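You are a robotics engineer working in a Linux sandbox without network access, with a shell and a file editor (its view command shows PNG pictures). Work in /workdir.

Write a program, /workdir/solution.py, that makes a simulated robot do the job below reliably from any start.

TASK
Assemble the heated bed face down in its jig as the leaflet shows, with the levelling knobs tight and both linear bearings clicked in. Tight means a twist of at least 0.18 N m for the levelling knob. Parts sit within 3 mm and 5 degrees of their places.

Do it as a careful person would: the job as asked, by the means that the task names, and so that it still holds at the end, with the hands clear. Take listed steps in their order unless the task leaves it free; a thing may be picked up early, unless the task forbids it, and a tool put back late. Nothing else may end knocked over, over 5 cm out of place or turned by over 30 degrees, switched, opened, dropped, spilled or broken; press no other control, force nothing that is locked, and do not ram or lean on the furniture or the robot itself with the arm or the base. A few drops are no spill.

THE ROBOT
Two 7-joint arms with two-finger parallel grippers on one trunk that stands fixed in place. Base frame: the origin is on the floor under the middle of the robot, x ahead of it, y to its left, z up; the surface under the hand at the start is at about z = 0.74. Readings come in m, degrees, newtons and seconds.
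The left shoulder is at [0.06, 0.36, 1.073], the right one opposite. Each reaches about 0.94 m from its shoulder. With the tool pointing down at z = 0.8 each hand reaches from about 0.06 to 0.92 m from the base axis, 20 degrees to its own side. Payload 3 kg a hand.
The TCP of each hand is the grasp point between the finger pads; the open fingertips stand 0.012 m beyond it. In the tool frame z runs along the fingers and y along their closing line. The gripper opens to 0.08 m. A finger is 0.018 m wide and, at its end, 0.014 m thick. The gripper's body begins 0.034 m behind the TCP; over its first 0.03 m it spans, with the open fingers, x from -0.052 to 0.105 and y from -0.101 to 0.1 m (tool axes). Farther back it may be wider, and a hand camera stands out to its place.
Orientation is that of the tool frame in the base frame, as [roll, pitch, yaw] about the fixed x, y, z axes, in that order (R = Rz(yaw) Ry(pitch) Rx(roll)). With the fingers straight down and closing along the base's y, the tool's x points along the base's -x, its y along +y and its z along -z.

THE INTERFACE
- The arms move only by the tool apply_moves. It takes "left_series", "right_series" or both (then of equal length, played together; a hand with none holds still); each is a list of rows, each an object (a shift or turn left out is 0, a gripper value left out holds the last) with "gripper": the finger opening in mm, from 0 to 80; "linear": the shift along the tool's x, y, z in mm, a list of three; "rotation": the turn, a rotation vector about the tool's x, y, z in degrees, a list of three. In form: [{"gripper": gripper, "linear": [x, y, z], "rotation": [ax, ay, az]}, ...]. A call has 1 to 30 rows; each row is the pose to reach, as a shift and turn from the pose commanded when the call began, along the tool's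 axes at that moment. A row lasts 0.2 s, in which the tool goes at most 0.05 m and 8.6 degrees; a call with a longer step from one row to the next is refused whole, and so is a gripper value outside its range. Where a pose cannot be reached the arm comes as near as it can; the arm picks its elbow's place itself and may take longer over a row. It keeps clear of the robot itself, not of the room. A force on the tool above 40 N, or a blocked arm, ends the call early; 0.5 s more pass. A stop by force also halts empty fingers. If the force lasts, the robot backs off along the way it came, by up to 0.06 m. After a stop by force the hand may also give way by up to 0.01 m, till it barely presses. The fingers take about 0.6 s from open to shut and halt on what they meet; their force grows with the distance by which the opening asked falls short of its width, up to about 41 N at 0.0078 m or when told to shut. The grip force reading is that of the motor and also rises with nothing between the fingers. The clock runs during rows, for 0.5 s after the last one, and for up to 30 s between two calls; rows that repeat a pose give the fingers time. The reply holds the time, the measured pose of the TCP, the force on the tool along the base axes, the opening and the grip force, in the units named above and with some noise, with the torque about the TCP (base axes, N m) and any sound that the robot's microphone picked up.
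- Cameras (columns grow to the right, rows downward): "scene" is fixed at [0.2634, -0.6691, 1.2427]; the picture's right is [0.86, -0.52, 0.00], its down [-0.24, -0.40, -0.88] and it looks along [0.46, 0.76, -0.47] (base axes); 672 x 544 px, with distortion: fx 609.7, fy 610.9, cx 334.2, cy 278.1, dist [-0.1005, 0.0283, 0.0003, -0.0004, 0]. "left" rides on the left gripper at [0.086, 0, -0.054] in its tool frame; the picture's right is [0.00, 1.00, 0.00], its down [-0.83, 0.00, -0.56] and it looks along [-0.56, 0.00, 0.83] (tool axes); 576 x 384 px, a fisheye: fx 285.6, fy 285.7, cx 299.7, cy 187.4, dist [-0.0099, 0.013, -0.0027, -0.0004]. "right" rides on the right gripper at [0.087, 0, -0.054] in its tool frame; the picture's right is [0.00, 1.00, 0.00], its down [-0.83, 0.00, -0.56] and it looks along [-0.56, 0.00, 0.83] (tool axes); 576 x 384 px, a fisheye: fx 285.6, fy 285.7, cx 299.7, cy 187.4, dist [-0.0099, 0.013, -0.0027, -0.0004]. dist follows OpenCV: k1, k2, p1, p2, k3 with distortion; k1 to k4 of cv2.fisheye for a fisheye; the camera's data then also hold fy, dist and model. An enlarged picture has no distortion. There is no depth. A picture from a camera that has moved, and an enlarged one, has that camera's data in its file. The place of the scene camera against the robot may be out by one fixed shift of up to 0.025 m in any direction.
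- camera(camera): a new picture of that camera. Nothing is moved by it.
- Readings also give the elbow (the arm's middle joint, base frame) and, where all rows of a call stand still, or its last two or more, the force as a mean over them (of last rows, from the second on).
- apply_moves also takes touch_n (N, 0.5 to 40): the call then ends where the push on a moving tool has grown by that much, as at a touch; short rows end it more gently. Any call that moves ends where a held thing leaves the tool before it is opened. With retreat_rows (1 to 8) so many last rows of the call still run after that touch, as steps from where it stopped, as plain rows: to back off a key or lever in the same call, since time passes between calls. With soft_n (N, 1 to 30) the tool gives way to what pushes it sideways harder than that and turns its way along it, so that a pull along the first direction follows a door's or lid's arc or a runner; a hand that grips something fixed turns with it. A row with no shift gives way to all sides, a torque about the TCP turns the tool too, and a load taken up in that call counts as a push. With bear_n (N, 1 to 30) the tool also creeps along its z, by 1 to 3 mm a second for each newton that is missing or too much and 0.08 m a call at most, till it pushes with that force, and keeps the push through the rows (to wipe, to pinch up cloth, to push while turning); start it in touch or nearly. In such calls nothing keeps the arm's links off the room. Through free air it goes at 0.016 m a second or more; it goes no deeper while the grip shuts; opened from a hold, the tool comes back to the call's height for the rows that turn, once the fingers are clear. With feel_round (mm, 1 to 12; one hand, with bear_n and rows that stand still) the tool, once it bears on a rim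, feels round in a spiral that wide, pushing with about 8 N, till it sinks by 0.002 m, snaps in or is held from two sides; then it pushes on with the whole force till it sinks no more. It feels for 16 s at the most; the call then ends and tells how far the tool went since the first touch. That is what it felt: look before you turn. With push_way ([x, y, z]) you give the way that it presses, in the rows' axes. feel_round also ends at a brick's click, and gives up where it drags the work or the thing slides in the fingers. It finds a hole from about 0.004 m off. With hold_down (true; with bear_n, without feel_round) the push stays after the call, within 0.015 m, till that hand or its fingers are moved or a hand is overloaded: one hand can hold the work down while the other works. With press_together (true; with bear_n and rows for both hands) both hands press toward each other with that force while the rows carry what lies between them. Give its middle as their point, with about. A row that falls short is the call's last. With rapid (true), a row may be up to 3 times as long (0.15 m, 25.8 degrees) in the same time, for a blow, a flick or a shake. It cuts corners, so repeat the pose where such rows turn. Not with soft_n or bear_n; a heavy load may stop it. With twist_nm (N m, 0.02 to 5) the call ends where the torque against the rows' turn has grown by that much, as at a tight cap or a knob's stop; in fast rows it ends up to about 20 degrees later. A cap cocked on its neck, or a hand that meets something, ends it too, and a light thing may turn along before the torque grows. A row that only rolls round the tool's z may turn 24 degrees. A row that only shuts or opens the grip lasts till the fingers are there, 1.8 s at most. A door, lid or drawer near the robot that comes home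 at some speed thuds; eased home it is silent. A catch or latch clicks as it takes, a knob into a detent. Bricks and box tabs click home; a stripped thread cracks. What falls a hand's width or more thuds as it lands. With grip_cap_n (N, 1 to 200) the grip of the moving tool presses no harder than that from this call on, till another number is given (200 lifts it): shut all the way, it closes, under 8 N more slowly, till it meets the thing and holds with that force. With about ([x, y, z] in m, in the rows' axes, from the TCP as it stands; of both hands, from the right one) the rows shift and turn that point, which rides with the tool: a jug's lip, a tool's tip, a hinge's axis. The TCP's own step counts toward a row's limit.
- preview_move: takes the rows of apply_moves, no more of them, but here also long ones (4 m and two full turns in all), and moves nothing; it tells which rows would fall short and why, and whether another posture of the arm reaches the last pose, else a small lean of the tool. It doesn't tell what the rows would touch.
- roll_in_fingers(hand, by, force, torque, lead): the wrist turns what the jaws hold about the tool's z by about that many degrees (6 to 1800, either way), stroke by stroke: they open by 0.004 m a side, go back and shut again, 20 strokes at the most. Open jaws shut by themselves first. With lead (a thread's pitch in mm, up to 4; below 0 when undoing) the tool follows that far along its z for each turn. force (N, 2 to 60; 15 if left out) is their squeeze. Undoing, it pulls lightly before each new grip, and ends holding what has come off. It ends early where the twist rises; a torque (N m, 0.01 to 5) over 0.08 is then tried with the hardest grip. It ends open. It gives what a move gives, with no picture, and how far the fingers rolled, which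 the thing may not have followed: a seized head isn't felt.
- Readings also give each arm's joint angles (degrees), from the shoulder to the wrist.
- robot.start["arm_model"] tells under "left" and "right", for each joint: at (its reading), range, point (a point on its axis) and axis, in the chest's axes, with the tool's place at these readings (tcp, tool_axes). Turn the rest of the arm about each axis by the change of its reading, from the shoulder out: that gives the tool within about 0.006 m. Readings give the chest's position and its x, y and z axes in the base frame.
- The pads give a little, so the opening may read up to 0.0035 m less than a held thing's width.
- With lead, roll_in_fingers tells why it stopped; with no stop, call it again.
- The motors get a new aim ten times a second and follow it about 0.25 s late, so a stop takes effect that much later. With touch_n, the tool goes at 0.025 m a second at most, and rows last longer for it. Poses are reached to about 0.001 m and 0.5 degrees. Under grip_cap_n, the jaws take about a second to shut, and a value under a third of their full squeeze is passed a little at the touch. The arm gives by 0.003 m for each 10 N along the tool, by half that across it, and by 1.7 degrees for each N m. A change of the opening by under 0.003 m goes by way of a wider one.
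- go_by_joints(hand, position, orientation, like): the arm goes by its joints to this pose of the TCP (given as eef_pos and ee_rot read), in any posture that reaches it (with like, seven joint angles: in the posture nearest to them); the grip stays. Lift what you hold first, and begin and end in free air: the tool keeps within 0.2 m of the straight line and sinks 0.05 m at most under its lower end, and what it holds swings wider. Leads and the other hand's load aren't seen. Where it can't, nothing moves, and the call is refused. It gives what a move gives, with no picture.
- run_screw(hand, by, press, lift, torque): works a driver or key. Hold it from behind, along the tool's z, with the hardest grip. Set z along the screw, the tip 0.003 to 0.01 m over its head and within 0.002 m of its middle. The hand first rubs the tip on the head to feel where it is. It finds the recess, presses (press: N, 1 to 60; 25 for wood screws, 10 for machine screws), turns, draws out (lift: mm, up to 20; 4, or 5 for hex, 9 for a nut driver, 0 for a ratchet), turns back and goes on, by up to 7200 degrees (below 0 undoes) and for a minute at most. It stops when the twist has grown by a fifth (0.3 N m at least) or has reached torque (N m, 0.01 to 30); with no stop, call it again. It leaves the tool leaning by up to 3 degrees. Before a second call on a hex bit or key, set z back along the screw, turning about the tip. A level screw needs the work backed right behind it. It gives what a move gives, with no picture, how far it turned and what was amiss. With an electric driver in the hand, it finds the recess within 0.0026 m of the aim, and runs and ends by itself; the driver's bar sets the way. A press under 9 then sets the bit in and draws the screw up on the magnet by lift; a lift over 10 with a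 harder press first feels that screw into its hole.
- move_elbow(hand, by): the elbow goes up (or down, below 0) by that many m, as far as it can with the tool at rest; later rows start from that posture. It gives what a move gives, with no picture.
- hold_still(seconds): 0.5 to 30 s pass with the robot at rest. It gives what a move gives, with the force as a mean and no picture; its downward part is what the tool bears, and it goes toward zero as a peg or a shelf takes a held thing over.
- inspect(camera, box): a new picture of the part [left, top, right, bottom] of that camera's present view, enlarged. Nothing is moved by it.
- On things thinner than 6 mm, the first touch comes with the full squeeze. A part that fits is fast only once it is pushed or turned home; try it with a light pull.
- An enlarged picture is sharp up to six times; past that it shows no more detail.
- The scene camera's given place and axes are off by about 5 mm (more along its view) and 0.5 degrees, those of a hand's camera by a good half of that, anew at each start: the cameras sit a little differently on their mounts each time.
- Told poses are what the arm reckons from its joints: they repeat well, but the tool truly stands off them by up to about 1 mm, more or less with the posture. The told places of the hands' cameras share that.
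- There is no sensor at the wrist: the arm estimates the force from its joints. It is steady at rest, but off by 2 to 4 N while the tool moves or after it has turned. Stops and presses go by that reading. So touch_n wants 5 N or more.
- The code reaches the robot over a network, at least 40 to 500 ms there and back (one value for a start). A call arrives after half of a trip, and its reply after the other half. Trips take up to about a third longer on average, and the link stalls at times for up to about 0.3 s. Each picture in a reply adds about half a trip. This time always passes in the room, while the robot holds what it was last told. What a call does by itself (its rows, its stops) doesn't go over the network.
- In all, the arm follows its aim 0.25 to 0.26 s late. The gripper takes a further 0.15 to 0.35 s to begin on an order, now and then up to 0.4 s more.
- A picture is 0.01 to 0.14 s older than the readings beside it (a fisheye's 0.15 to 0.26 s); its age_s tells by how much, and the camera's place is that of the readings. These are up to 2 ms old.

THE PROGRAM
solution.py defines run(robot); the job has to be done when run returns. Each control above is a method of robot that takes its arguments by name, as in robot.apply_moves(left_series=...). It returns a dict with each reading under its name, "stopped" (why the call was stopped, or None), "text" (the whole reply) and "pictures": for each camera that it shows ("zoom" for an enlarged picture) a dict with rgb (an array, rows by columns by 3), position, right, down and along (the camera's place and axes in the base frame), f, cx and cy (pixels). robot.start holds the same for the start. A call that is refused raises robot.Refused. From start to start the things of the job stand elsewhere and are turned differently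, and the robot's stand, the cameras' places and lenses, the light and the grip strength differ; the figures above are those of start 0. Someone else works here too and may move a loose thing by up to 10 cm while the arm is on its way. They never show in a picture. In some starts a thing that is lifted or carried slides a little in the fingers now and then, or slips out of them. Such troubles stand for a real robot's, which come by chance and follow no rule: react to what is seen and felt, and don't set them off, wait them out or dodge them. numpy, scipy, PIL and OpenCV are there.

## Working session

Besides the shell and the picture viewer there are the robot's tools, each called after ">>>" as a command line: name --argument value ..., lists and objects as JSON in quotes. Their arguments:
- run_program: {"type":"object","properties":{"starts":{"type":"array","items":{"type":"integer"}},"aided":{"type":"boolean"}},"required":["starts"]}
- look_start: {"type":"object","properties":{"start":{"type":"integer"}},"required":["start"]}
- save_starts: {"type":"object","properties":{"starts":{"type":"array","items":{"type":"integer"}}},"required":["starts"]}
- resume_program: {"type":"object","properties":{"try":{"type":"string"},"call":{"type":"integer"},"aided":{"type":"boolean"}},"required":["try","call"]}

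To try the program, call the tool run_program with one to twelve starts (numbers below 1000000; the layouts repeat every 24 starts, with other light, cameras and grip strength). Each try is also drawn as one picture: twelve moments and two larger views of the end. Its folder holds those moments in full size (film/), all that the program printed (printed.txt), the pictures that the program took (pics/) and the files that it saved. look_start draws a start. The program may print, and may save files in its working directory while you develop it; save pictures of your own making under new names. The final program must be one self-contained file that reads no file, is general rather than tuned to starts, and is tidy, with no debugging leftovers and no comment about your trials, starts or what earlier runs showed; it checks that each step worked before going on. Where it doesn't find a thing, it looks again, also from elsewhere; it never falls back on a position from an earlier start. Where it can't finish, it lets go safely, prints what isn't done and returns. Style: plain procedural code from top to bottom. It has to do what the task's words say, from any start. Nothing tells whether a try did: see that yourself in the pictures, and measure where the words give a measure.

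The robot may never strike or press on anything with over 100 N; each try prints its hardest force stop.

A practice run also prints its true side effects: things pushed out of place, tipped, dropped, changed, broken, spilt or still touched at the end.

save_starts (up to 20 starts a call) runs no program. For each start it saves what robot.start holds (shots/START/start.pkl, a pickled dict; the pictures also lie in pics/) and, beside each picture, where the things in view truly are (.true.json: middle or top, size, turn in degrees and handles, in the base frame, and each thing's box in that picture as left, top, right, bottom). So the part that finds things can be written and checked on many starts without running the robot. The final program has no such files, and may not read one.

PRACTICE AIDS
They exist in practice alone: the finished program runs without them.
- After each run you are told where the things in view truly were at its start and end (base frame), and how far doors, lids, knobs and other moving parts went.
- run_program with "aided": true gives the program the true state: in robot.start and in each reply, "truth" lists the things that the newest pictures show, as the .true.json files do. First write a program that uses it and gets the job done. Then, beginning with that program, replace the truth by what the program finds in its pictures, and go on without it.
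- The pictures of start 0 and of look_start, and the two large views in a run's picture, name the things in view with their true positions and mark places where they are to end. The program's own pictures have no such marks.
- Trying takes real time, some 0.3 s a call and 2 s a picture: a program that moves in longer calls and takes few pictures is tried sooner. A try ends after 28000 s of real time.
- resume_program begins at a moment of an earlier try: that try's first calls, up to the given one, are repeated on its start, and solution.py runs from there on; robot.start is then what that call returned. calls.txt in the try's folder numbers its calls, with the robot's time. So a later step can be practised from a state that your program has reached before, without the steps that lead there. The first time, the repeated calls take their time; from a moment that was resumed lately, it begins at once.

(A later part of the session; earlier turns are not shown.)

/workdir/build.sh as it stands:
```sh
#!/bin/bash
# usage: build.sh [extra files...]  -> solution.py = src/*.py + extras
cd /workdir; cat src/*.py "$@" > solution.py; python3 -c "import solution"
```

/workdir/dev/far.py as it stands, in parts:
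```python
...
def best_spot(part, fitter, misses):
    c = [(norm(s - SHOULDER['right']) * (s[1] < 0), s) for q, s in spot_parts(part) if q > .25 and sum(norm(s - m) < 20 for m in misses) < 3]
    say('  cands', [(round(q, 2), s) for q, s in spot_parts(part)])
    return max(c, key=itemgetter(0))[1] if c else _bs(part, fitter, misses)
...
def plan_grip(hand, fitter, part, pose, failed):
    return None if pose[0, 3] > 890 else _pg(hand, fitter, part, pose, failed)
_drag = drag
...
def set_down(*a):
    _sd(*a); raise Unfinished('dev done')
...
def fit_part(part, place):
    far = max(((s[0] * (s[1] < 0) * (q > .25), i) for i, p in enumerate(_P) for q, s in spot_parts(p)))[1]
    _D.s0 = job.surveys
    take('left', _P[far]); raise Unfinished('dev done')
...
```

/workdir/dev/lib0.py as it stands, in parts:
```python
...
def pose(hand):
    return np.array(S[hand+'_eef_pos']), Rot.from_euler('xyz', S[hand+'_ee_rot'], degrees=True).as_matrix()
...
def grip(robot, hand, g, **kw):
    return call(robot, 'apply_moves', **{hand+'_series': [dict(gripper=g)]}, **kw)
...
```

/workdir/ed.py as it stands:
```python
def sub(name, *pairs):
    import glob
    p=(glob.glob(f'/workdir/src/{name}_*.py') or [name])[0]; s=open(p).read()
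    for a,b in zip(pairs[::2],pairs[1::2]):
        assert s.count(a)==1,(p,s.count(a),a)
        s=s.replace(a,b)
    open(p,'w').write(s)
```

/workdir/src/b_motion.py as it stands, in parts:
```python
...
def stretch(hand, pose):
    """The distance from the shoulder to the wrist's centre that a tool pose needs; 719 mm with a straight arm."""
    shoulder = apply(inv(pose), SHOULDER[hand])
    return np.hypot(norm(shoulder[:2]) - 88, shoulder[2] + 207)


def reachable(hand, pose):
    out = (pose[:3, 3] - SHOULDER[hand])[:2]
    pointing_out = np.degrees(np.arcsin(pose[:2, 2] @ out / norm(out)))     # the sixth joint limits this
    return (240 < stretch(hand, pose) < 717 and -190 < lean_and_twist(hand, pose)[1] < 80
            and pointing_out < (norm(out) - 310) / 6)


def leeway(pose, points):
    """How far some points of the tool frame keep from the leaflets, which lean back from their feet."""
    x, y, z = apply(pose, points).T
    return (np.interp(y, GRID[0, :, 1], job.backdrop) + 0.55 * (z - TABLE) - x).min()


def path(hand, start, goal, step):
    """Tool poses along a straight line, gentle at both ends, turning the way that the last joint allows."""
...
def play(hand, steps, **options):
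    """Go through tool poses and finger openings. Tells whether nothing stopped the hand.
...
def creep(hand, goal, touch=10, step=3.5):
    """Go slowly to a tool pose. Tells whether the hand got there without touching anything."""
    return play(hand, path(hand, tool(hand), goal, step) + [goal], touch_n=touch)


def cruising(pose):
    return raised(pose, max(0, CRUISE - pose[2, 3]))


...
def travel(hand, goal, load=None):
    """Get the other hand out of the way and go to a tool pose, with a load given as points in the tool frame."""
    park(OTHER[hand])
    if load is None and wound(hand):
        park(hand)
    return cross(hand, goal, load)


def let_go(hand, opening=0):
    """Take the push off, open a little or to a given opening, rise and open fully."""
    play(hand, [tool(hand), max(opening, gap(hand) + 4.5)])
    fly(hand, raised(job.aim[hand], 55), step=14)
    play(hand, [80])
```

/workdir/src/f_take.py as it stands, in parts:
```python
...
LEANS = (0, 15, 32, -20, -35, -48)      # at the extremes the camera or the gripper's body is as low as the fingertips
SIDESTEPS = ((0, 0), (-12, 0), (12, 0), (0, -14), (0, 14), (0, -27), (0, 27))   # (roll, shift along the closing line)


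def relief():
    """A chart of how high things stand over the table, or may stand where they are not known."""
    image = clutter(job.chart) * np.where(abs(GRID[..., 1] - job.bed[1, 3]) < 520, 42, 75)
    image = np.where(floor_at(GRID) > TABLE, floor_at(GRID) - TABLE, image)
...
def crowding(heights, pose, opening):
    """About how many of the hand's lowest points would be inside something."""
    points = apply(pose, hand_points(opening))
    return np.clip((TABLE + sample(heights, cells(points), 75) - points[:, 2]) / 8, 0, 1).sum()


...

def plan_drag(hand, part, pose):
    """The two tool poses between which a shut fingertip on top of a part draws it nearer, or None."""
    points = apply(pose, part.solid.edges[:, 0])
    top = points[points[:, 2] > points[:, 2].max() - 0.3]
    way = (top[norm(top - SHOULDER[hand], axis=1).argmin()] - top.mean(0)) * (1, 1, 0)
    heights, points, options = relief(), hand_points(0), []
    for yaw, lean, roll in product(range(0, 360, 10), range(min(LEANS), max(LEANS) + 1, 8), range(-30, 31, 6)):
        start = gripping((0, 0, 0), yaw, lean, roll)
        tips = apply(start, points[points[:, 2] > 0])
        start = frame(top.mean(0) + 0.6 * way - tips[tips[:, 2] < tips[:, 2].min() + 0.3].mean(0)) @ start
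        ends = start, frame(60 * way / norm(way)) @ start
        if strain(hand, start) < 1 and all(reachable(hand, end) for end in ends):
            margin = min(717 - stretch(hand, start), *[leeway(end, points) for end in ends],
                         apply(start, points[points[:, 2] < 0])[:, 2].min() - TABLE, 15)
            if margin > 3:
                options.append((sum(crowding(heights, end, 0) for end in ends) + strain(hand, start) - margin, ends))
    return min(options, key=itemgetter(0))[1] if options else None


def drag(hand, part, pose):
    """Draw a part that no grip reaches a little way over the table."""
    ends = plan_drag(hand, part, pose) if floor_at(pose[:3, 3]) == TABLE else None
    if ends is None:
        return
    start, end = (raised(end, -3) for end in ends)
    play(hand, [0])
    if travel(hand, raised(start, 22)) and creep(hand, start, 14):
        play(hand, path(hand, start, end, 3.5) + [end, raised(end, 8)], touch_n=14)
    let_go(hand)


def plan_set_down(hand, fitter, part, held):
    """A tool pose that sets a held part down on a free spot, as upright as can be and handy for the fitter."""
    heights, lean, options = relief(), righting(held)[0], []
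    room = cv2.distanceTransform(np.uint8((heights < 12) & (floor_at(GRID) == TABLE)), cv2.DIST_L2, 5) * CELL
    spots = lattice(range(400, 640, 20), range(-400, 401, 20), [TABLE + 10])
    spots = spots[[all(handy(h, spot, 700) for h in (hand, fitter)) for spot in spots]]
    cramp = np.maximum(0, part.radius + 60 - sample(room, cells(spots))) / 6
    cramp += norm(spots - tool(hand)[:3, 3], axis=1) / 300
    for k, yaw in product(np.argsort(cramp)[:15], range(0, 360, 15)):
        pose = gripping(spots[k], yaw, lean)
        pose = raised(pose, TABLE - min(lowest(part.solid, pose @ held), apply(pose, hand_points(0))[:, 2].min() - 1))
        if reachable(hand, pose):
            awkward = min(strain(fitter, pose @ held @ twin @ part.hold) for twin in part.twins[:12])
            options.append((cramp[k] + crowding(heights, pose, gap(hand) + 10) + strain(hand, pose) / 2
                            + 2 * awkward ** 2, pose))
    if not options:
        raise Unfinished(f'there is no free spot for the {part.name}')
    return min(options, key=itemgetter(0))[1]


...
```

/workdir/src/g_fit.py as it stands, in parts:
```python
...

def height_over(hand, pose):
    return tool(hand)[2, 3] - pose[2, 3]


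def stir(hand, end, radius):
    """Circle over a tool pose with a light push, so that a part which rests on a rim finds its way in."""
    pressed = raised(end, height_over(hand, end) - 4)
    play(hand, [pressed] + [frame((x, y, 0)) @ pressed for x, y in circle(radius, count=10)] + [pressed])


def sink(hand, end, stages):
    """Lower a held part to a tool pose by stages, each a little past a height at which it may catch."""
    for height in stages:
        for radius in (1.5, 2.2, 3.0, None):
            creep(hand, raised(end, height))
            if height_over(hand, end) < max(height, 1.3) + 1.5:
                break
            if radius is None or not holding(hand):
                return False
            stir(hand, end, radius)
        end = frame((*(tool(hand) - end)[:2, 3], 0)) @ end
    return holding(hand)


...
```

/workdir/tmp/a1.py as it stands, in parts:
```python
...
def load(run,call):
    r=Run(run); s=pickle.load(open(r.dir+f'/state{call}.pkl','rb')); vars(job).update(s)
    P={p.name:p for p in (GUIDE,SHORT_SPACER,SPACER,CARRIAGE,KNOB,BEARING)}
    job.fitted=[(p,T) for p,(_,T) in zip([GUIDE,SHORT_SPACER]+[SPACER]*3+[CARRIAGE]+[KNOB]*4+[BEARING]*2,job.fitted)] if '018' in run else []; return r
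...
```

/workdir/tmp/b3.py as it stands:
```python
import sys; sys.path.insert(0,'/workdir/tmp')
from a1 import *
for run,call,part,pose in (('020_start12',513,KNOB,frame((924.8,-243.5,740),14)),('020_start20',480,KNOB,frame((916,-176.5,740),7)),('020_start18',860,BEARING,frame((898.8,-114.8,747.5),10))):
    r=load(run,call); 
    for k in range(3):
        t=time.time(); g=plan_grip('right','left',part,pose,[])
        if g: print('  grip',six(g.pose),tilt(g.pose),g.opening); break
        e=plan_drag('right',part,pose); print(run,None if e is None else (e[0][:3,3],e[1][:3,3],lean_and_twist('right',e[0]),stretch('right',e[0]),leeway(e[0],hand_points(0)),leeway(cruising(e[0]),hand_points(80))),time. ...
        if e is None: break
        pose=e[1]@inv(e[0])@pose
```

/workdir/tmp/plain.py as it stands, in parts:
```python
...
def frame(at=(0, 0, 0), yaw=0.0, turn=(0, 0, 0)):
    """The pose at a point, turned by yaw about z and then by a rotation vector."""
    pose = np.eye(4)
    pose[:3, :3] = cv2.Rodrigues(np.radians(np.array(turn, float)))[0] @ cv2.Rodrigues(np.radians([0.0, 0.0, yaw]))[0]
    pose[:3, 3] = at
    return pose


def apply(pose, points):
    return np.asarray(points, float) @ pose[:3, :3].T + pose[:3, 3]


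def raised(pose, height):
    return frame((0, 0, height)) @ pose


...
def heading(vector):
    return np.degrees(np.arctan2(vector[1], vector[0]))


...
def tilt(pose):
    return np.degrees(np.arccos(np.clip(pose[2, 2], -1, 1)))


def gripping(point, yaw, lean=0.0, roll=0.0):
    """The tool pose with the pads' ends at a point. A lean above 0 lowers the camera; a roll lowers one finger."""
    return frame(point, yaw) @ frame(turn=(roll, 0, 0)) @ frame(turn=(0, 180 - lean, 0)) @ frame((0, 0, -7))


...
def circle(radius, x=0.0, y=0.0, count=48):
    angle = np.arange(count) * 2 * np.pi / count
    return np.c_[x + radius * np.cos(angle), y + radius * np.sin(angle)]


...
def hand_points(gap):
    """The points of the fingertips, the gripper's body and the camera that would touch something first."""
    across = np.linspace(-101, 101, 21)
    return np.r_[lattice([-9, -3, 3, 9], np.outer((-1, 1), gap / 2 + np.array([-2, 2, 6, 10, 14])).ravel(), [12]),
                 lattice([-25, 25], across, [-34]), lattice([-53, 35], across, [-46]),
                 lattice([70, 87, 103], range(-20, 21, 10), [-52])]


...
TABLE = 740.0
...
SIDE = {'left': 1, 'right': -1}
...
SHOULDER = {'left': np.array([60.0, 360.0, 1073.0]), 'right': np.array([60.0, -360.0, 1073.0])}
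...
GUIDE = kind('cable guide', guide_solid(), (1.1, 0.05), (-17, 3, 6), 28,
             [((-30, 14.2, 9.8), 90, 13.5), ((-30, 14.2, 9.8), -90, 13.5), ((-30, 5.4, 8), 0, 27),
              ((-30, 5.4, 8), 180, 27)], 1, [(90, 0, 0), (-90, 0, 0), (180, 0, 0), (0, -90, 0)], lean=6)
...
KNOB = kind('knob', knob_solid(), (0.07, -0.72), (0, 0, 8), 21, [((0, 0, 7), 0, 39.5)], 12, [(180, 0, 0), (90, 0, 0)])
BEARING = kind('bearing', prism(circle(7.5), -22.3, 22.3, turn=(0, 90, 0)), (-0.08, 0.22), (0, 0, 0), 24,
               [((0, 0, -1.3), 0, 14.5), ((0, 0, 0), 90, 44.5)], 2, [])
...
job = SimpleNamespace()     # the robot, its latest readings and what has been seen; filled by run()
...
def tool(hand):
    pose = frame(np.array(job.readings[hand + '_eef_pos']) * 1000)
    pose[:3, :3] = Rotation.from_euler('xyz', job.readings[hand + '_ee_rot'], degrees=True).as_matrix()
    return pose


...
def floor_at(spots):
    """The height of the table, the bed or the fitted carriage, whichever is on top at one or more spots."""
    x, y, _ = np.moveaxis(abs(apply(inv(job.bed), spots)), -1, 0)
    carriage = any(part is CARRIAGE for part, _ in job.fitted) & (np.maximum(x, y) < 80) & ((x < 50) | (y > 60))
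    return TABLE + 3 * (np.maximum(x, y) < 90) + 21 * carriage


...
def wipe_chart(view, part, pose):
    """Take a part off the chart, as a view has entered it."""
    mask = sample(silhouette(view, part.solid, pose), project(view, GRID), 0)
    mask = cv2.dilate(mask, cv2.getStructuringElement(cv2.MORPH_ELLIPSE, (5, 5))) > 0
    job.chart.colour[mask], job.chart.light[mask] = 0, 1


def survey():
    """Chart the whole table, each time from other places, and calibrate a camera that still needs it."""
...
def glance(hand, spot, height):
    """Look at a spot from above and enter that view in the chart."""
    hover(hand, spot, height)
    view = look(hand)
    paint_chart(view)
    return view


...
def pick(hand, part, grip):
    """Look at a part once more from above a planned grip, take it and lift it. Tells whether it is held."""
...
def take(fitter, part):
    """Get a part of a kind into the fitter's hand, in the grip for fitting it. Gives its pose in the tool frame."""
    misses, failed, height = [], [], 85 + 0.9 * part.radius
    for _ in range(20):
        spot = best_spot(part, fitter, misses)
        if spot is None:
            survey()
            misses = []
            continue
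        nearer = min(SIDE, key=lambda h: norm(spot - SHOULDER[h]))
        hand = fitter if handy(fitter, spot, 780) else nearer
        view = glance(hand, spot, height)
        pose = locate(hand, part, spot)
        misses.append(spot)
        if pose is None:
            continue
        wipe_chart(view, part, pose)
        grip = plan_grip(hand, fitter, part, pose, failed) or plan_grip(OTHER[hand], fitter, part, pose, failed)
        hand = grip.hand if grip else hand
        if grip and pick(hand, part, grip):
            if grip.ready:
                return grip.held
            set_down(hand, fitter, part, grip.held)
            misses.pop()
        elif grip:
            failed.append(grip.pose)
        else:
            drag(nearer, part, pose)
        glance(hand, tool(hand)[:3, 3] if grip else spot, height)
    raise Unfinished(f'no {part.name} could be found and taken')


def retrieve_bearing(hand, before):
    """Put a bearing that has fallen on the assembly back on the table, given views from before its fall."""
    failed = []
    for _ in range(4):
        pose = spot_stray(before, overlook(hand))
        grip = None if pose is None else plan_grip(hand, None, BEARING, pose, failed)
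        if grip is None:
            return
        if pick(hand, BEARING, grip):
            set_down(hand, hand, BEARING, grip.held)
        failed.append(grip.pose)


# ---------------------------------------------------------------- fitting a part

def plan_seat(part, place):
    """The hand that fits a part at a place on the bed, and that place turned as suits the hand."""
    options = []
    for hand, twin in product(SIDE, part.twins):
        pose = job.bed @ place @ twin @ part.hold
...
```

View /workdir/tmp/m.png

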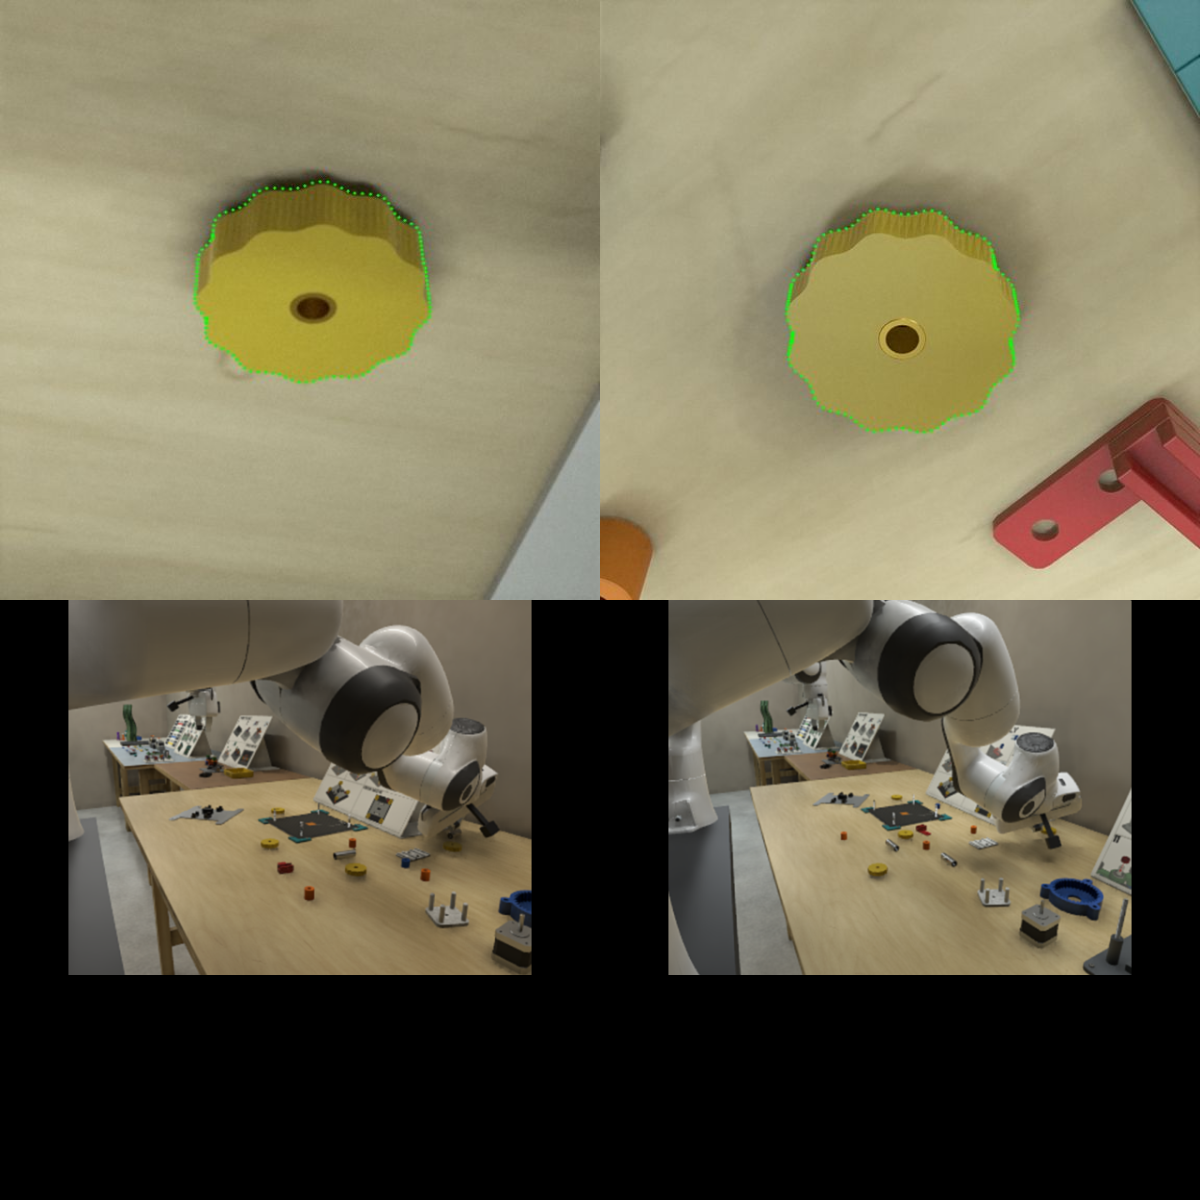

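```bash
cd /workdir && python3 - <<'E'
import re
p='src/f_take.py'; s=open(p).read()
a=s.index('def plan_drag'); b=s.index('def plan_set_down')
s=s[:a]+'''def plan_drag(hand, part, pose):
    """The two tool poses between which a corner of the shut fingers hooks a part and draws it along, or None."""
    heights, points, stances, options = relief(), hand_points(0), [], []
    for twist, lean, roll in product(range(-140, 41, 5), range(-48, 41, 8), range(-28, 29, 4)):
        stance = gripping((0, 0, 0), heading(pose[:3, 3] - SHOULDER[hand]) + SIDE[hand] * twist, lean, roll)
        tips, body = apply(stance, points[points[:, 2] > 0]), apply(stance, points[points[:, 2] < 0])
        corner = tips[tips[:, 2].argmin()]
        if min(abs(lean), abs(roll)) > 10:
            stances.append((frame(-corner) @ stance, body[:, 2].min() - corner[2]))
    for twin, (point, yaw) in product(part.twins, HOOKS.get(part.name, [])):
        spots = apply(pose @ twin @ frame(point, yaw), [(0, 0, 0), (60, 0, 0)])
        farther = np.diff(norm(spots - SHOULDER[hand], axis=1))[0]
        for stance, clearance in stances if farther < 12 else []:
            ends = [frame(spot) @ stance for spot in spots]
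            if all(reachable(hand, end) for end in ends):
                margin = min(15, 719 - stretch(hand, ends[0]), spots[0, 2] + clearance - TABLE,
                             *[leeway(end, points) for end in ends])
                if margin > 1:
                    options.append((sum(crowding(heights, end, 0) for end in ends) + farther / 5 - margin, ends))
    return min(options, key=itemgetter(0))[1] if options else None


def drag(hand, part, pose):
    """Draw a part that no grip reaches a little way over the table: nearer, or clear of a leaflet."""
    ends = plan_drag(hand, part, pose) if floor_at(pose[:3, 3]) == TABLE and tilt(pose) < 15 else None
    if ends is None:
        return
    start, end = (raised(end, -2) for end in ends)
    play(hand, [0])
    if travel(hand, raised(start, 22)) and creep(hand, start, 14):
        if part is KNOB:
            stir(hand, start, 3)
        play(hand, path(hand, start, end, 3.5) + [end, raised(end, 8)], touch_n=14)
    let_go(hand)


'''+s[b:]
s=s.replace('''# (roll, shift along the closing line)
''','''# (roll, shift along the closing line)
# Where a fingertip finds a hold on a part that lies flat, and the yaw along which it can then push.
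HOOKS = {KNOB.name: [((-1, 0, 11), 0)],
         BEARING.name: [((-15, -11, 5), 90), ((15, -11, 5), 90), ((-26, 0, 5), 0)],
         GUIDE.name: [((-30, 5, 11), 0), ((-30, 5, 11), 180), ((-30, -13, 5), 90), ((-30, 24, 5), -90)]}
''')
open(p,'w').write(s)
# move height_over and stir to the motion part
g=open('src/g_fit.py').read()
a=g.index('def height_over'); b=g.index('def sink')
blk=g[a:b]; open('src/g_fit.py','w').write(g[:a]+g[b:])
m=open('src/b_motion.py').read(); m=m.replace('def cruising(pose):',blk+'def cruising(pose):'); open('src/b_motion.py','w').write(m)
from ed import sub
sub('dev/far.py', "if q > .25 and sum", "if q > .13 and sum", "(q > .25)", "(q > .2)")
E
python3 tmp/b3.py; grep cands runs/021_start{12,20,18}/trace.txt | cut -c1-400
```

```text
020_start12 (array([ 932.32, -245.21,  770.35]), array([ 874.1 , -259.72,  770.35]), (array([ 19.38, -34.1 ,   0.  ]), np.float64(-62.15123009584113)), np.float64(713.3830155617688), np.float64(21.425257862345234), np.float64(44.333843085411104)) 1.9278466701507568
  grip [ 865.28 -259.27  754.92  -62.15  153.82    8.18] 165.0 49.5
020_start20 (array([ 923.52, -178.39,  770.35]), array([ 863.97, -185.71,  770.35]), (array([ 19.04, -34.29,   0.  ]), np.float64(-57.198194582967204)), np.float64(713.9700119251544), np.float64(13.861624924453963), np.float64(36.77021014751972)) 1.7904622554779053
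  grip [ 855.   -184.9   754.92  -52.56  157.08    6.92] 165.0 49.5
020_start18 (array([ 890.26, -106.53,  771.33]), array([ 900.68, -165.62,  771.33]), (array([ 29.52, -22.57,   0.  ]), np.float64(-70.10691701194355)), np.float64(712.6313930804572), np.float64(31.94184086114899), np.float64(54.30880775659443)) 1.3572437763214111
  grip [ 905.26 -174.59  755.99 -168.22  -14.72  -53.04] 145.0 24.5
runs/021_start12/trace.txt:  cands [(np.float32(0.57), array([520., -54., 745.])), (np.float32(0.49), array([ 644., -182.,  745.])), (np.float32(0.57), array([904., 310., 745.])), (np.float32(0.57), array([ 930., -246.,  745.]))]
runs/021_start12/trace.txt:  cands [(np.float32(0.57), array([520., -54., 745.])), (np.float32(0.49), array([ 644., -182.,  745.])), (np.float32(0.57), array([904., 310., 745.])), (np.float32(0.14), array([ 906., -256.,  745.]))]
runs/021_start20/trace.txt:  cands [(np.float32(0.38), array([ 438., -164.,  745.])), (np.float32(0.49), array([574., -22., 745.])), (np.float32(0.66), array([708., 298., 745.])), (np.float32(0.63), array([ 918., -178.,  745.]))]
runs/021_start20/trace.txt:  cands [(np.float32(0.38), array([ 438., -164.,  745.])), (np.float32(0.49), array([574., -22., 745.])), (np.float32(0.66), array([708., 298., 745.]))]
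runs/021_start18/trace.txt:  cands [(np.float32(0.29), array([352., 368., 745.])), (np.float32(0.17), array([396., 354., 745.])), (np.float32(0.41), array([440., 462., 745.])), (np.float32(0.31), array([458., 272., 745.])), (np.float32(0.28), array([548., 366., 745.])), (np.float32(0.14), array([552.,  88., 745.])), (np.float32(0.22), array([ 566., -360.,  745.])), (np.float32(0.13), array([576., 
runs/021_start18/trace.txt:  cands [(np.float32(0.29), array([352., 368., 745.])), (np.float32(0.17), array([396., 354., 745.])), (np.float32(0.41), array([440., 462., 745.])), (np.float32(0.31), array([458., 272., 745.])), (np.float32(0.28), array([548., 366., 745.])), (np.float32(0.14), array([552.,  88., 745.])), (np.float32(0.22), array([ 566., -360.,  745.])), (np.float32(0.13), array([576., 
```

```bash
cd /workdir && python3 - <<'E'
from ed import sub
sub('f', '''    for _ in range(20):
        spot = best_spot(part, fitter, misses)
        if spot is None:
''', '''    for _ in range(30):
        spot = best_spot(part, fitter, misses)
        if spot is None or len(misses) > 5:
''', '''        hand = grip.hand if grip else hand
        if grip and pick(hand, part, grip):
            if grip.ready:
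                return grip.held
            set_down(hand, fitter, part, grip.held)
            misses.pop()
        elif grip:
            failed.append(grip.pose)
        else:
            drag(nearer, part, pose)
        glance(hand, tool(hand)[:3, 3] if grip else spot, height)
''', '''        if grip is None:
            drag(nearer, part, pose)
            survey()
            continue
        if not pick(grip.hand, part, grip):
            failed.append(grip.pose)
        elif grip.ready:
            return grip.held
        else:
            set_down(grip.hand, fitter, part, grip.held)
            misses.pop()
        glance(grip.hand, tool(grip.hand)[:3, 3], height)
''')
sub('d', "job.chart.colour[mask], job.chart.light[mask] = 0, 1", "job.chart.colour[mask], job.chart.light[mask], job.chart.slant[mask] = 0, 1, 2")
sub('dev/far.py', "return None if pose[0, 3] > 890 else _pg", "return _pg")
E
./build.sh dev/hook.py dev/far.py
```

```text
(no output)
```

>>> run_program --starts '[12,18,20]' --aided true

```text
start 12: the program ran to its end; ended at 127 s after 78 calls; force stops 0; side effects: none; picture: runs/022_start12/film.png
truly, at the start (base frame, m): cable guide middle [0.767, -0.076, 0.747], turned 126.0 degrees; short silicone spacer middle [0.473, 0.007, 0.747], turned 79.0 degrees; silicone spacer middle [0.789, 0.043, 0.749], turned -109.0 degrees; silicone spacer middle [0.689, -0.063, 0.749], turned -128.0 degrees; silicone spacer middle [0.55, -0.225, 0.749], turned 50.0 degrees; bed carriage middle [0.443, 0.241, 0.749], turned -1.0 degrees; linear bearing middle [0.641, -0.066, 0.747], turned -121.0 degrees; linear bearing middle [0.519, -0.277, 0.747], turned 56.0 degrees; levelling knob middle [0.518, -0.056, 0.747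], turned -51.0 degrees; levelling knob middle [0.644, -0.185, 0.747], turned 76.0 degrees; levelling knob middle [0.924, -0.245, 0.747], turned 73.0 degrees; levelling knob middle [0.902, 0.311, 0.747], turned -123.0 degrees; pinned planet carrier middle [0.58, -0.395, 0.755], turned -70.0 degrees; heated bed middle [0.655, 0.09, 0.758], turned -90.0 degrees; bare stepper motor middle [0.57, -0.505, 0.771], turned -86.0 degrees; ring gear housing middle [0.707, -0.468, 0.751], turned -78.0 degrees
truly, at the end (base frame, m): cable guide middle [0.767, -0.076, 0.747], turned 126.0 degrees; short silicone spacer middle [0.473, 0.007, 0.747], turned 79.0 degrees; silicone spacer middle [0.789, 0.043, 0.749], turned -109.0 degrees; silicone spacer middle [0.689, -0.063, 0.749], turned -128.0 degrees; silicone spacer middle [0.55, -0.225, 0.749], turned 50.0 degrees; bed carriage middle [0.443, 0.241, 0.749], turned -1.0 degrees; linear bearing middle [0.641, -0.066, 0.747], turned -121.0 degrees; linear bearing middle [0.519, -0.277, 0.747], turned 56.0 degrees; levelling knob middle [0.518, -0.056, 0.747], turned -51.0 degrees; levelling knob middle [0.644, -0.185, 0.747], turned 76.0 degrees; levelling knob middle [0.48, -0.16, 0.747], turned 105.0 degrees; levelling knob middle [0.902, 0.311, 0.747], turned -123.0 degrees; bare stepper motor middle [0.57, -0.505, 0.771], turned -86.0 degrees; pinned planet carrier middle [0.58, -0.395, 0.755], turned -70.0 degrees; ring gear housing middle [0.707, -0.468, 0.751], turned -78.0 degrees; bearing bridge middle [0.728, -0.806, 0.758], turned -98.0 degrees
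Stopped: dev done. Not done: cable guide, short spacer, spacer, spacer, spacer, carriage, knob, knob, knob, knob, bearing, bearing

start 18: the program ran to its end; ended at 142 s after 82 calls; force stops 0; side effects: none; picture: runs/022_start18/film.png
truly, at the start (base frame, m): cable guide middle [0.46, -0.067, 0.747], turned 82.0 degrees; short silicone spacer middle [0.666, -0.18, 0.747], turned 112.0 degrees; silicone spacer middle [0.441, -0.191, 0.749], turned 116.0 degrees; silicone spacer middle [0.646, -0.042, 0.749], turned -96.0 degrees; silicone spacer middle [0.654, -0.24, 0.749], turned -104.0 degrees; bed carriage middle [0.451, 0.368, 0.749], turned 135.0 degrees; linear bearing middle [0.899, -0.115, 0.747], turned 10.0 degrees; linear bearing middle [0.593, -0.085, 0.747], turned -9.0 degrees; levelling knob middle [0.49, 0.047, 0.747], turned 32.0 degrees; levelling knob middle [0.564, -0.155, 0.747], turned 3.0 degrees; levelling knob middle [0.818, -0.171, 0.747], turned 144.0 degrees; levelling knob middle [0.631, 0.282, 0.747], turned 135.0 degrees; heated bed middle [0.655, 0.14, 0.758], turned -90.0 degrees; pinned planet carrier middle [0.58, -0.345, 0.755], turned -70.0 degrees; bare stepper motor middle [0.57, -0.455, 0.771], turned -86.0 degrees; leaflet middle [0.884, 0.144, 0.873], turned -94.0 degrees
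truly, at the end (base frame, m): cable guide middle [0.46, -0.067, 0.747], turned 82.0 degrees; short silicone spacer middle [0.666, -0.18, 0.747], turned 112.0 degrees; silicone spacer middle [0.441, -0.191, 0.749], turned 116.0 degrees; silicone spacer middle [0.646, -0.042, 0.749], turned -96.0 degrees; silicone spacer middle [0.654, -0.24, 0.749], turned -104.0 degrees; bed carriage middle [0.451, 0.368, 0.749], turned 135.0 degrees; linear bearing middle [0.42, 0.14, 0.747], turned 105.0 degrees; linear bearing middle [0.593, -0.085, 0.747], turned -9.0 degrees; levelling knob middle [0.49, 0.047, 0.747], turned 32.0 degrees; levelling knob middle [0.564, -0.155, 0.747], turned 3.0 degrees; levelling knob middle [0.818, -0.171, 0.747], turned 144.0 degrees; levelling knob middle [0.631, 0.282, 0.747], turned 135.0 degrees; bare stepper motor middle [0.57, -0.455, 0.771], turned -86.0 degrees; pinned planet carrier middle [0.58, -0.345, 0.755], turned -70.0 degrees; ring gear housing middle [0.707, -0.418, 0.751], turned -78.0 degrees; bearing bridge middle [0.728, -0.756, 0.758], turned -98.0 degrees
Stopped: dev done. Not done: cable guide, short spacer, spacer, spacer, spacer, carriage, knob, knob, knob, knob, bearing, bearing

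start 20: the program ran to its end; ended at 145 s after 78 calls; force stops 0; side effects: none; picture: runs/022_start20/film.png
truly, at the start (base frame, m): cable guide middle [0.636, -0.015, 0.747], turned -80.0 degrees; short silicone spacer middle [0.777, 0.143, 0.747], turned 173.0 degrees; silicone spacer middle [0.584, -0.107, 0.749], turned -111.0 degrees; silicone spacer middle [0.43, 0.038, 0.749], turned -60.0 degrees; silicone spacer middle [0.746, -0.079, 0.749], turned -35.0 degrees; bed carriage middle [0.533, 0.379, 0.749], turned -36.0 degrees; linear bearing middle [0.515, -0.066, 0.747], turned -88.0 degrees; linear bearing middle [0.59, -0.191, 0.747], turned -92.0 degrees; levelling knob middle [0.916, -0.178, 0.747], turned 127.0 degrees; levelling knob middle [0.574, -0.023, 0.747], turned 67.0 degrees; levelling knob middle [0.437, -0.163, 0.747], turned 159.0 degrees; levelling knob middle [0.704, 0.294, 0.747], turned 0.0 degrees; heated bed middle [0.655, 0.14, 0.758], turned -90.0 degrees; pinned planet carrier middle [0.58, -0.345, 0.755], turned -70.0 degrees; bare stepper motor middle [0.57, -0.455, 0.771], turned -86.0 degrees; ring gear housing middle [0.707, -0.419, 0.751], turned -78.0 degrees
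truly, at the end (base frame, m): cable guide middle [0.636, -0.015, 0.747], turned -80.0 degrees; short silicone spacer middle [0.777, 0.143, 0.747], turned 173.0 degrees; silicone spacer middle [0.584, -0.107, 0.749], turned -111.0 degrees; silicone spacer middle [0.43, 0.038, 0.749], turned -60.0 degrees; silicone spacer middle [0.746, -0.079, 0.749], turned -35.0 degrees; bed carriage middle [0.533, 0.379, 0.749], turned -36.0 degrees; linear bearing middle [0.515, -0.066, 0.747], turned -88.0 degrees; linear bearing middle [0.59, -0.191, 0.747], turned -92.0 degrees; levelling knob middle [0.42, -0.061, 0.747], turned 165.0 degrees; levelling knob middle [0.574, -0.023, 0.747], turned 67.0 degrees; levelling knob middle [0.437, -0.163, 0.747], turned 159.0 degrees; levelling knob middle [0.704, 0.294, 0.747], turned 0.0 degrees; bare stepper motor middle [0.57, -0.455, 0.771], turned -86.0 degrees; pinned planet carrier middle [0.58, -0.345, 0.755], turned -70.0 degrees; ring gear housing middle [0.707, -0.419, 0.751], turned -78.0 degrees; bearing bridge middle [0.727, -0.757, 0.758], turned -98.0 degrees
Stopped: dev done. Not done: cable guide, short spacer, spacer, spacer, spacer, carriage, knob, knob, knob, knob, bearing, bearing
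```

```bash
cd /workdir; cp -r src src_v022; for s in 12 20 18; do echo == $s; grep -E "BEFORE|AFTER|drag|confirm|plan_grip|> pick|creep<pick|pick<take" runs/022_start$s/trace.txt | grep -v "let_go\|> drag" | cut -c1-190 | head -20; done
```

```text
== 12
  > plan_grip(right, left, knob, [ 924.8 -244.1  740. ]y14t0, ()) -> None
  > plan_grip(left, left, knob, [ 924.8 -244.1  740. ]y14t0, ()) -> None
  BEFORE [([0.924, -0.245, 0.747], 73.0, 0), ([0.902, 0.311, 0.747], -123.0, 0)]
  > plan_drag(right, knob, [ 924.8 -244.1  740. ]y14t0) -> ([ 932.3 -245.9  770.4]y-103t141, [ 874.  -259.9  770.4]y-103t141)
#27 40 r drag<drag<take [ 841.2 -258.3  844.4] F=[1 2 2] Tz=-0.19 g=0.0/21 q=2,1 
#29 46 r creep<drag<drag [ 932.4 -244.9  768.5] F=[0 1 0] Tz=-0.02 g=0.0/21 q=26,-74 
#30 49 r stir<drag<drag [ 932.2 -245.7  764.1] F=[2 2 1] Tz=-0.28 g=0.0/20 q=26,-74 
#31 54 r drag<drag<take [ 874.2 -259.6  776.4] F=[-2 -1  0] Tz=0.14 g=0.0/20 q=26,-72 
  AFTER [([0.834, -0.261, 0.747], 83.0, 0), ([0.902, 0.311, 0.747], -123.0, 0)]
  > plan_grip(right, left, knob, [ 834.6 -260.9  740. ]y23t0, ()) -> pose=[ 834.6 -260.9  754. ]y-127t180 held=[-0. -0. 14.]y180t180 opening=49.50 ready=False
#58 95 r pick<take<fit_part [ 835.3 -261.4  812.3] F=[ 0 -1  1] Tz=0.4 g=50.0/0 q=6,-43 
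#59 96 r fly<pick<take [ 834.3 -260.7  775.9] F=[-1 -3  1] Tz=0.41 g=50.0/0 q=6,-43 
#60 99 r creep<pick<take [ 834.7 -260.8  754.5] F=[-2 -1 -2] Tz=-0.14 g=50.0/0 q=6,-43 
#61 100 r pick<take<fit_part [ 834.6 -260.9  754.3] F=[-2 -1 -2] Tz=-0.13 g=38.9/26 q=6,-43 
#62 102 r fly<pick<take [ 834.1 -260.9  811.9] F=[0 0 0] Tz=-0.06 g=38.9/25 q=6,-43 
  > pick(right, knob, pose=[ 834.6 -260.9  754. ]y-127t180 held=[-0. -0. 14.]y180t180 opening=49.50 ready=False) -> True
== 20
  > plan_grip(right, left, knob, [ 915.4 -176.6  739.8]y7t0, ()) -> None
  > plan_grip(left, left, knob, [ 915.4 -176.6  739.8]y7t0, ()) -> None
  BEFORE [([0.916, -0.178, 0.747], 127.0, 0)]
  > plan_drag(right, knob, [ 915.4 -176.6  739.8]y7t0) -> ([ 923.1 -177.9  770.2]y-99t141, [ 863.5 -185.1  770.2]y-99t141)
#27 46 r drag<drag<take [ 831.3 -197.8  844.1] F=[ 1 -1  1] Tz=-0.03 g=0.0/28 q=3,1 
#29 52 r creep<drag<drag [ 923.7 -177.9  771.3] F=[-2  0  5] Tz=0.01 g=0.0/28 q=28,-73 
#30 56 r stir<drag<drag [ 924.2 -178.4  770.7] F=[ 1 -1  6] Tz=0.0 g=0.0/28 q=28,-74 
#31 61 r drag<drag<take [ 863.1 -184.9  775.8] F=[-1 -2  0] Tz=0.0 g=0.0/29 q=26,-69 
  AFTER [([0.859, -0.185, 0.747], 124.0, 0)]
  > plan_grip(right, left, knob, [ 858.8 -183.6  740. ]y4t0, ()) -> pose=[ 857.3 -184.6  754.9]y-146t165 held=[ 2.1  0.  14.9]y-180t165 opening=49.50 ready=False
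#58 108 r pick<take<fit_part [ 856.8 -184.5  813.1] F=[-3 -3 -1] Tz=0.13 g=50.0/0 q=9,-22 
#59 109 r fly<pick<take [ 857.  -184.7  776.8] F=[-2 -1  0] Tz=0.17 g=50.0/0 q=9,-23 
#60 112 r creep<pick<take [ 857.2 -184.7  754.9] F=[-1  1 -1] Tz=-0.11 g=50.0/0 q=9,-23 
#61 114 r pick<take<fit_part [ 857.3 -184.7  755. ] F=[0 2 0] Tz=-0.13 g=38.6/41 q=9,-23 
#62 116 r fly<pick<take [ 857.3 -184.1  812. ] F=[ 0  1 -2] Tz=-0.3 g=38.6/40 q=9,-23 
  > pick(right, knob, pose=[ 857.3 -184.6  754.9]y-146t165 held=[ 2.1  0.  14.9]y-180t165 opening=49.50 ready=False) -> True
== 18
  > confirm_bearing(right, [ 898.4 -114.   747.5]y10t0) -> [ 898.5 -115.2  747.4]y10t0
  > plan_grip(right, left, bearing, [ 898.5 -115.2  747.4]y10t0, ()) -> None
  > plan_grip(left, left, bearing, [ 898.5 -115.2  747.4]y10t0, ()) -> None
  BEFORE [([0.899, -0.115, 0.747], 10.0, 0)]
  > plan_drag(right, bearing, [ 898.5 -115.2  747.4]y10t0) -> ([ 890.  -106.8  771.2]y-87t143, [ 900.1 -166.   771.2]y-87t143)
#29 44 r drag<drag<take [ 808.9 -138.2  850.4] F=[ 2 -1  2] Tz=-0.02 g=0.0/29 q=7,3 
#31 50 r creep<drag<drag [ 890.1 -106.7  770.2] F=[ 0  0 -2] Tz=0.22 g=0.0/29 q=35,-84 
#32 55 r drag<drag<take [ 900.3 -166.3  777.6] F=[-1 -3  0] Tz=-0.06 g=0.0/29 q=37,-89 
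  AFTER [([0.92, -0.188, 0.748], 23.0, 145)]
  > confirm_bearing(right, [ 919.6 -188.4  747.5]y20t0) -> [ 919.4 -188.7  747.4]y24t0
  > plan_grip(right, left, bearing, [ 919.4 -188.7  747.4]y24t0, ()) -> pose=[ 916.  -190.1  755.8]y-156t148 held=[1.3 0.  9.1]y-180t148 opening=24.50 ready=False
#61 101 r pick<take<fit_part [ 916.4 -190.7  813.8] F=[-2  0  1] Tz=-0.02 g=24.4/0 q=18,-12 
#62 102 r fly<pick<take [ 915.9 -190.4  778.4] F=[-1  2  0] Tz=-0.21 g=24.4/0 q=17,-12 
#63 105 r creep<pick<take [ 916.3 -189.5  756.3] F=[ 2 -3  1] Tz=0.12 g=24.4/0 q=17,-14 
#64 106 r pick<take<fit_part [ 916.4 -189.6  756.4] F=[ 2 -3  1] Tz=0.13 g=13.7/40 q=17,-14 
#65 108 r fly<pick<take [ 915.8 -190.5  812.1] F=[-1 -2 -2] Tz=0.2 g=13.7/40 q=17,-12 
  > pick(right, bearing, pose=[ 916.  -190.1  755.8]y-156t148 held=[1.3 0.  9.1]y-180t148 opening=24.50 ready=False) -> True
```

```bash
cd /workdir && python3 - <<'E'
import pickle
d=pickle.load(open('runs/022_start12/calls.pkl','rb'))
for i in range(24,33):
    n,kw,r,_,_=d['log'][i]
    print(i+1,n,r.get('right_eef_pos'),[(t['centre'],t['yaw'],t['tilt']) for t in r.get('truth',[]) if 'knob' in t['name'] and t['centre'][1]<-.2])
E
```

```text
25 camera None [([0.924, -0.245, 0.747], 73.0, 0)]
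26 inspect None [([0.924, -0.245, 0.747], 73.0, 0)]
27 apply_moves [0.8412, -0.2583, 0.8444] [([0.924, -0.245, 0.747], 73.0, 0)]
28 apply_moves [0.9327, -0.2473, 0.7906] [([0.842, -0.26, 0.747], 83.0, 0)]
29 apply_moves [0.9324, -0.2449, 0.7685] [([0.834, -0.261, 0.747], 83.0, 0)]
30 apply_moves [0.9322, -0.2457, 0.7641] [([0.834, -0.261, 0.747], 83.0, 0)]
31 apply_moves [0.8742, -0.2596, 0.7764] [([0.834, -0.261, 0.747], 83.0, 0)]
32 apply_moves [0.8743, -0.2595, 0.7764] [([0.834, -0.261, 0.747], 83.0, 0)]
33 apply_moves [0.8742, -0.2593, 0.8311] [([0.834, -0.261, 0.747], 83.0, 0)]
```

```bash
cd /workdir && python3 - <<'E'
from ed import sub
sub('f', '''        if part is KNOB:
            stir(hand, start, 3)
        play(hand, path(hand, start, end, 3.5) + [end, raised(end, 8)], touch_n=14)
''', '''        feeling = [frame((x, y, 0)) @ start for x, y in circle(3, count=10) if part is KNOB]
        play(hand, feeling + path(hand, start, end, 3.5) + [end, raised(end, 8)], touch_n=14)
''')
m=open('src/b_motion.py').read()
a=m.index('def height_over'); b=m.index('def cruising')
blk=m[a:b]; open('src/b_motion.py','w').write(m[:a]+m[b:])
g=open('src/g_fit.py').read(); open('src/g_fit.py','w').write(g.replace('def sink(',blk+'def sink('))
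E
./build.sh dev/hook.py && cat kn.py && cat an.py
```

```text
"""knob angles from aided logs: total turn after first being on the thread"""
import pickle,sys,glob,numpy as np
for f in sorted(glob.glob(f'/workdir/runs/{sys.argv[1]}*/calls.pkl')):
    d=pickle.load(open(f,'rb'))['log']; st={}
    bed=[t for n,k,r,_,_ in d for t in r['truth'] if t['name']=='heated bed'][0]['centre']
    for name,kw,r,_,_ in d:
        for t in r['truth']:
            c=np.array(t['centre'])-bed
            if 'knob' in t['name'] and abs(abs(c[:2])-.07).max()<.003 and t['centre'][2]<.777:
                s=st.setdefault(tuple(np.sign(c[:2])),[t['yaw'],0,0])
                s[1]+=(s[0]-t['yaw']+90)%360-90; s[0]=t['yaw']; s[2]=max(s[1:])
    print(f.split('/')[-2],[(int(s[1]),int(s[2]-s[1])) for s in st.values()])
import sys,glob,re
for d in sorted(glob.glob(f'/workdir/runs/{sys.argv[1]}*'),key=lambda d:int(d.split('start')[1])):
    L=open(d+'/trace.txt').read().split('\n'); out=[]; tw=[]; last=0; cur=''
    for l in L:
        if l.startswith('== '): out.append(cur); m=re.match(r'== call (\d+) \((\w\w)',l); cur=f'{m[2]}{m[1]}:'
        elif l.startswith('#'):
            if 'stir<' in l: cur+='~'
            if ' tighten<' in l:
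                v=float(l.split('Tz=')[1].split()[0])
                if re.search(r'g=[45][0-9.]+/0',l): tw.append(round(100*(last-v)))
                last=v
            if 'out of reach' in l: cur+='R'
            elif '!!' in l and not re.search('touch|torque grew|snap',l): cur+='!'
            if 'thud' in l: cur+='T'
            if 'pop' in l or 'crack' in l: cur+='POP'
        elif '> best_spot' in l: cur+='S' if l.endswith('None') else '.'
        elif '> plan_grip' in l and l.endswith('None'): cur+='G'
        elif '> pick' in l: cur+='p' if l.endswith('True') else 'P'
        elif '> set_down' in l: cur+='d'
        elif '> sink' in l and l.endswith('False'): cur+='K'
        elif '> click_in' in l and l.endswith('False'): cur+='C'
        elif '> insert' in l: cur+='i' if l.endswith('True') else 'I'
        elif '> tighten' in l: cur+=f'{len(tw)-1}'+str(tw[-5:]).replace(' ','')+'N'*l.endswith('False'); tw=[]
        elif 'DROP' in l: cur+='_v_'
        elif 'FAIL' in l: cur+='FAIL'
        elif '> spot_stray' in l: cur+='y' if l.endswith('None') else 'Y'
        elif '> mend' in l: cur+='M'
        elif '> measure_fitted' in l and l.endswith('None'): cur+='F'
    print(d.split('start')[1],'|',re.sub(r'(.)\1{5,}',lambda m:f'{m[1]}x{len(m[0])}',' '.join(out[1:]+[cur]))[:900])
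```

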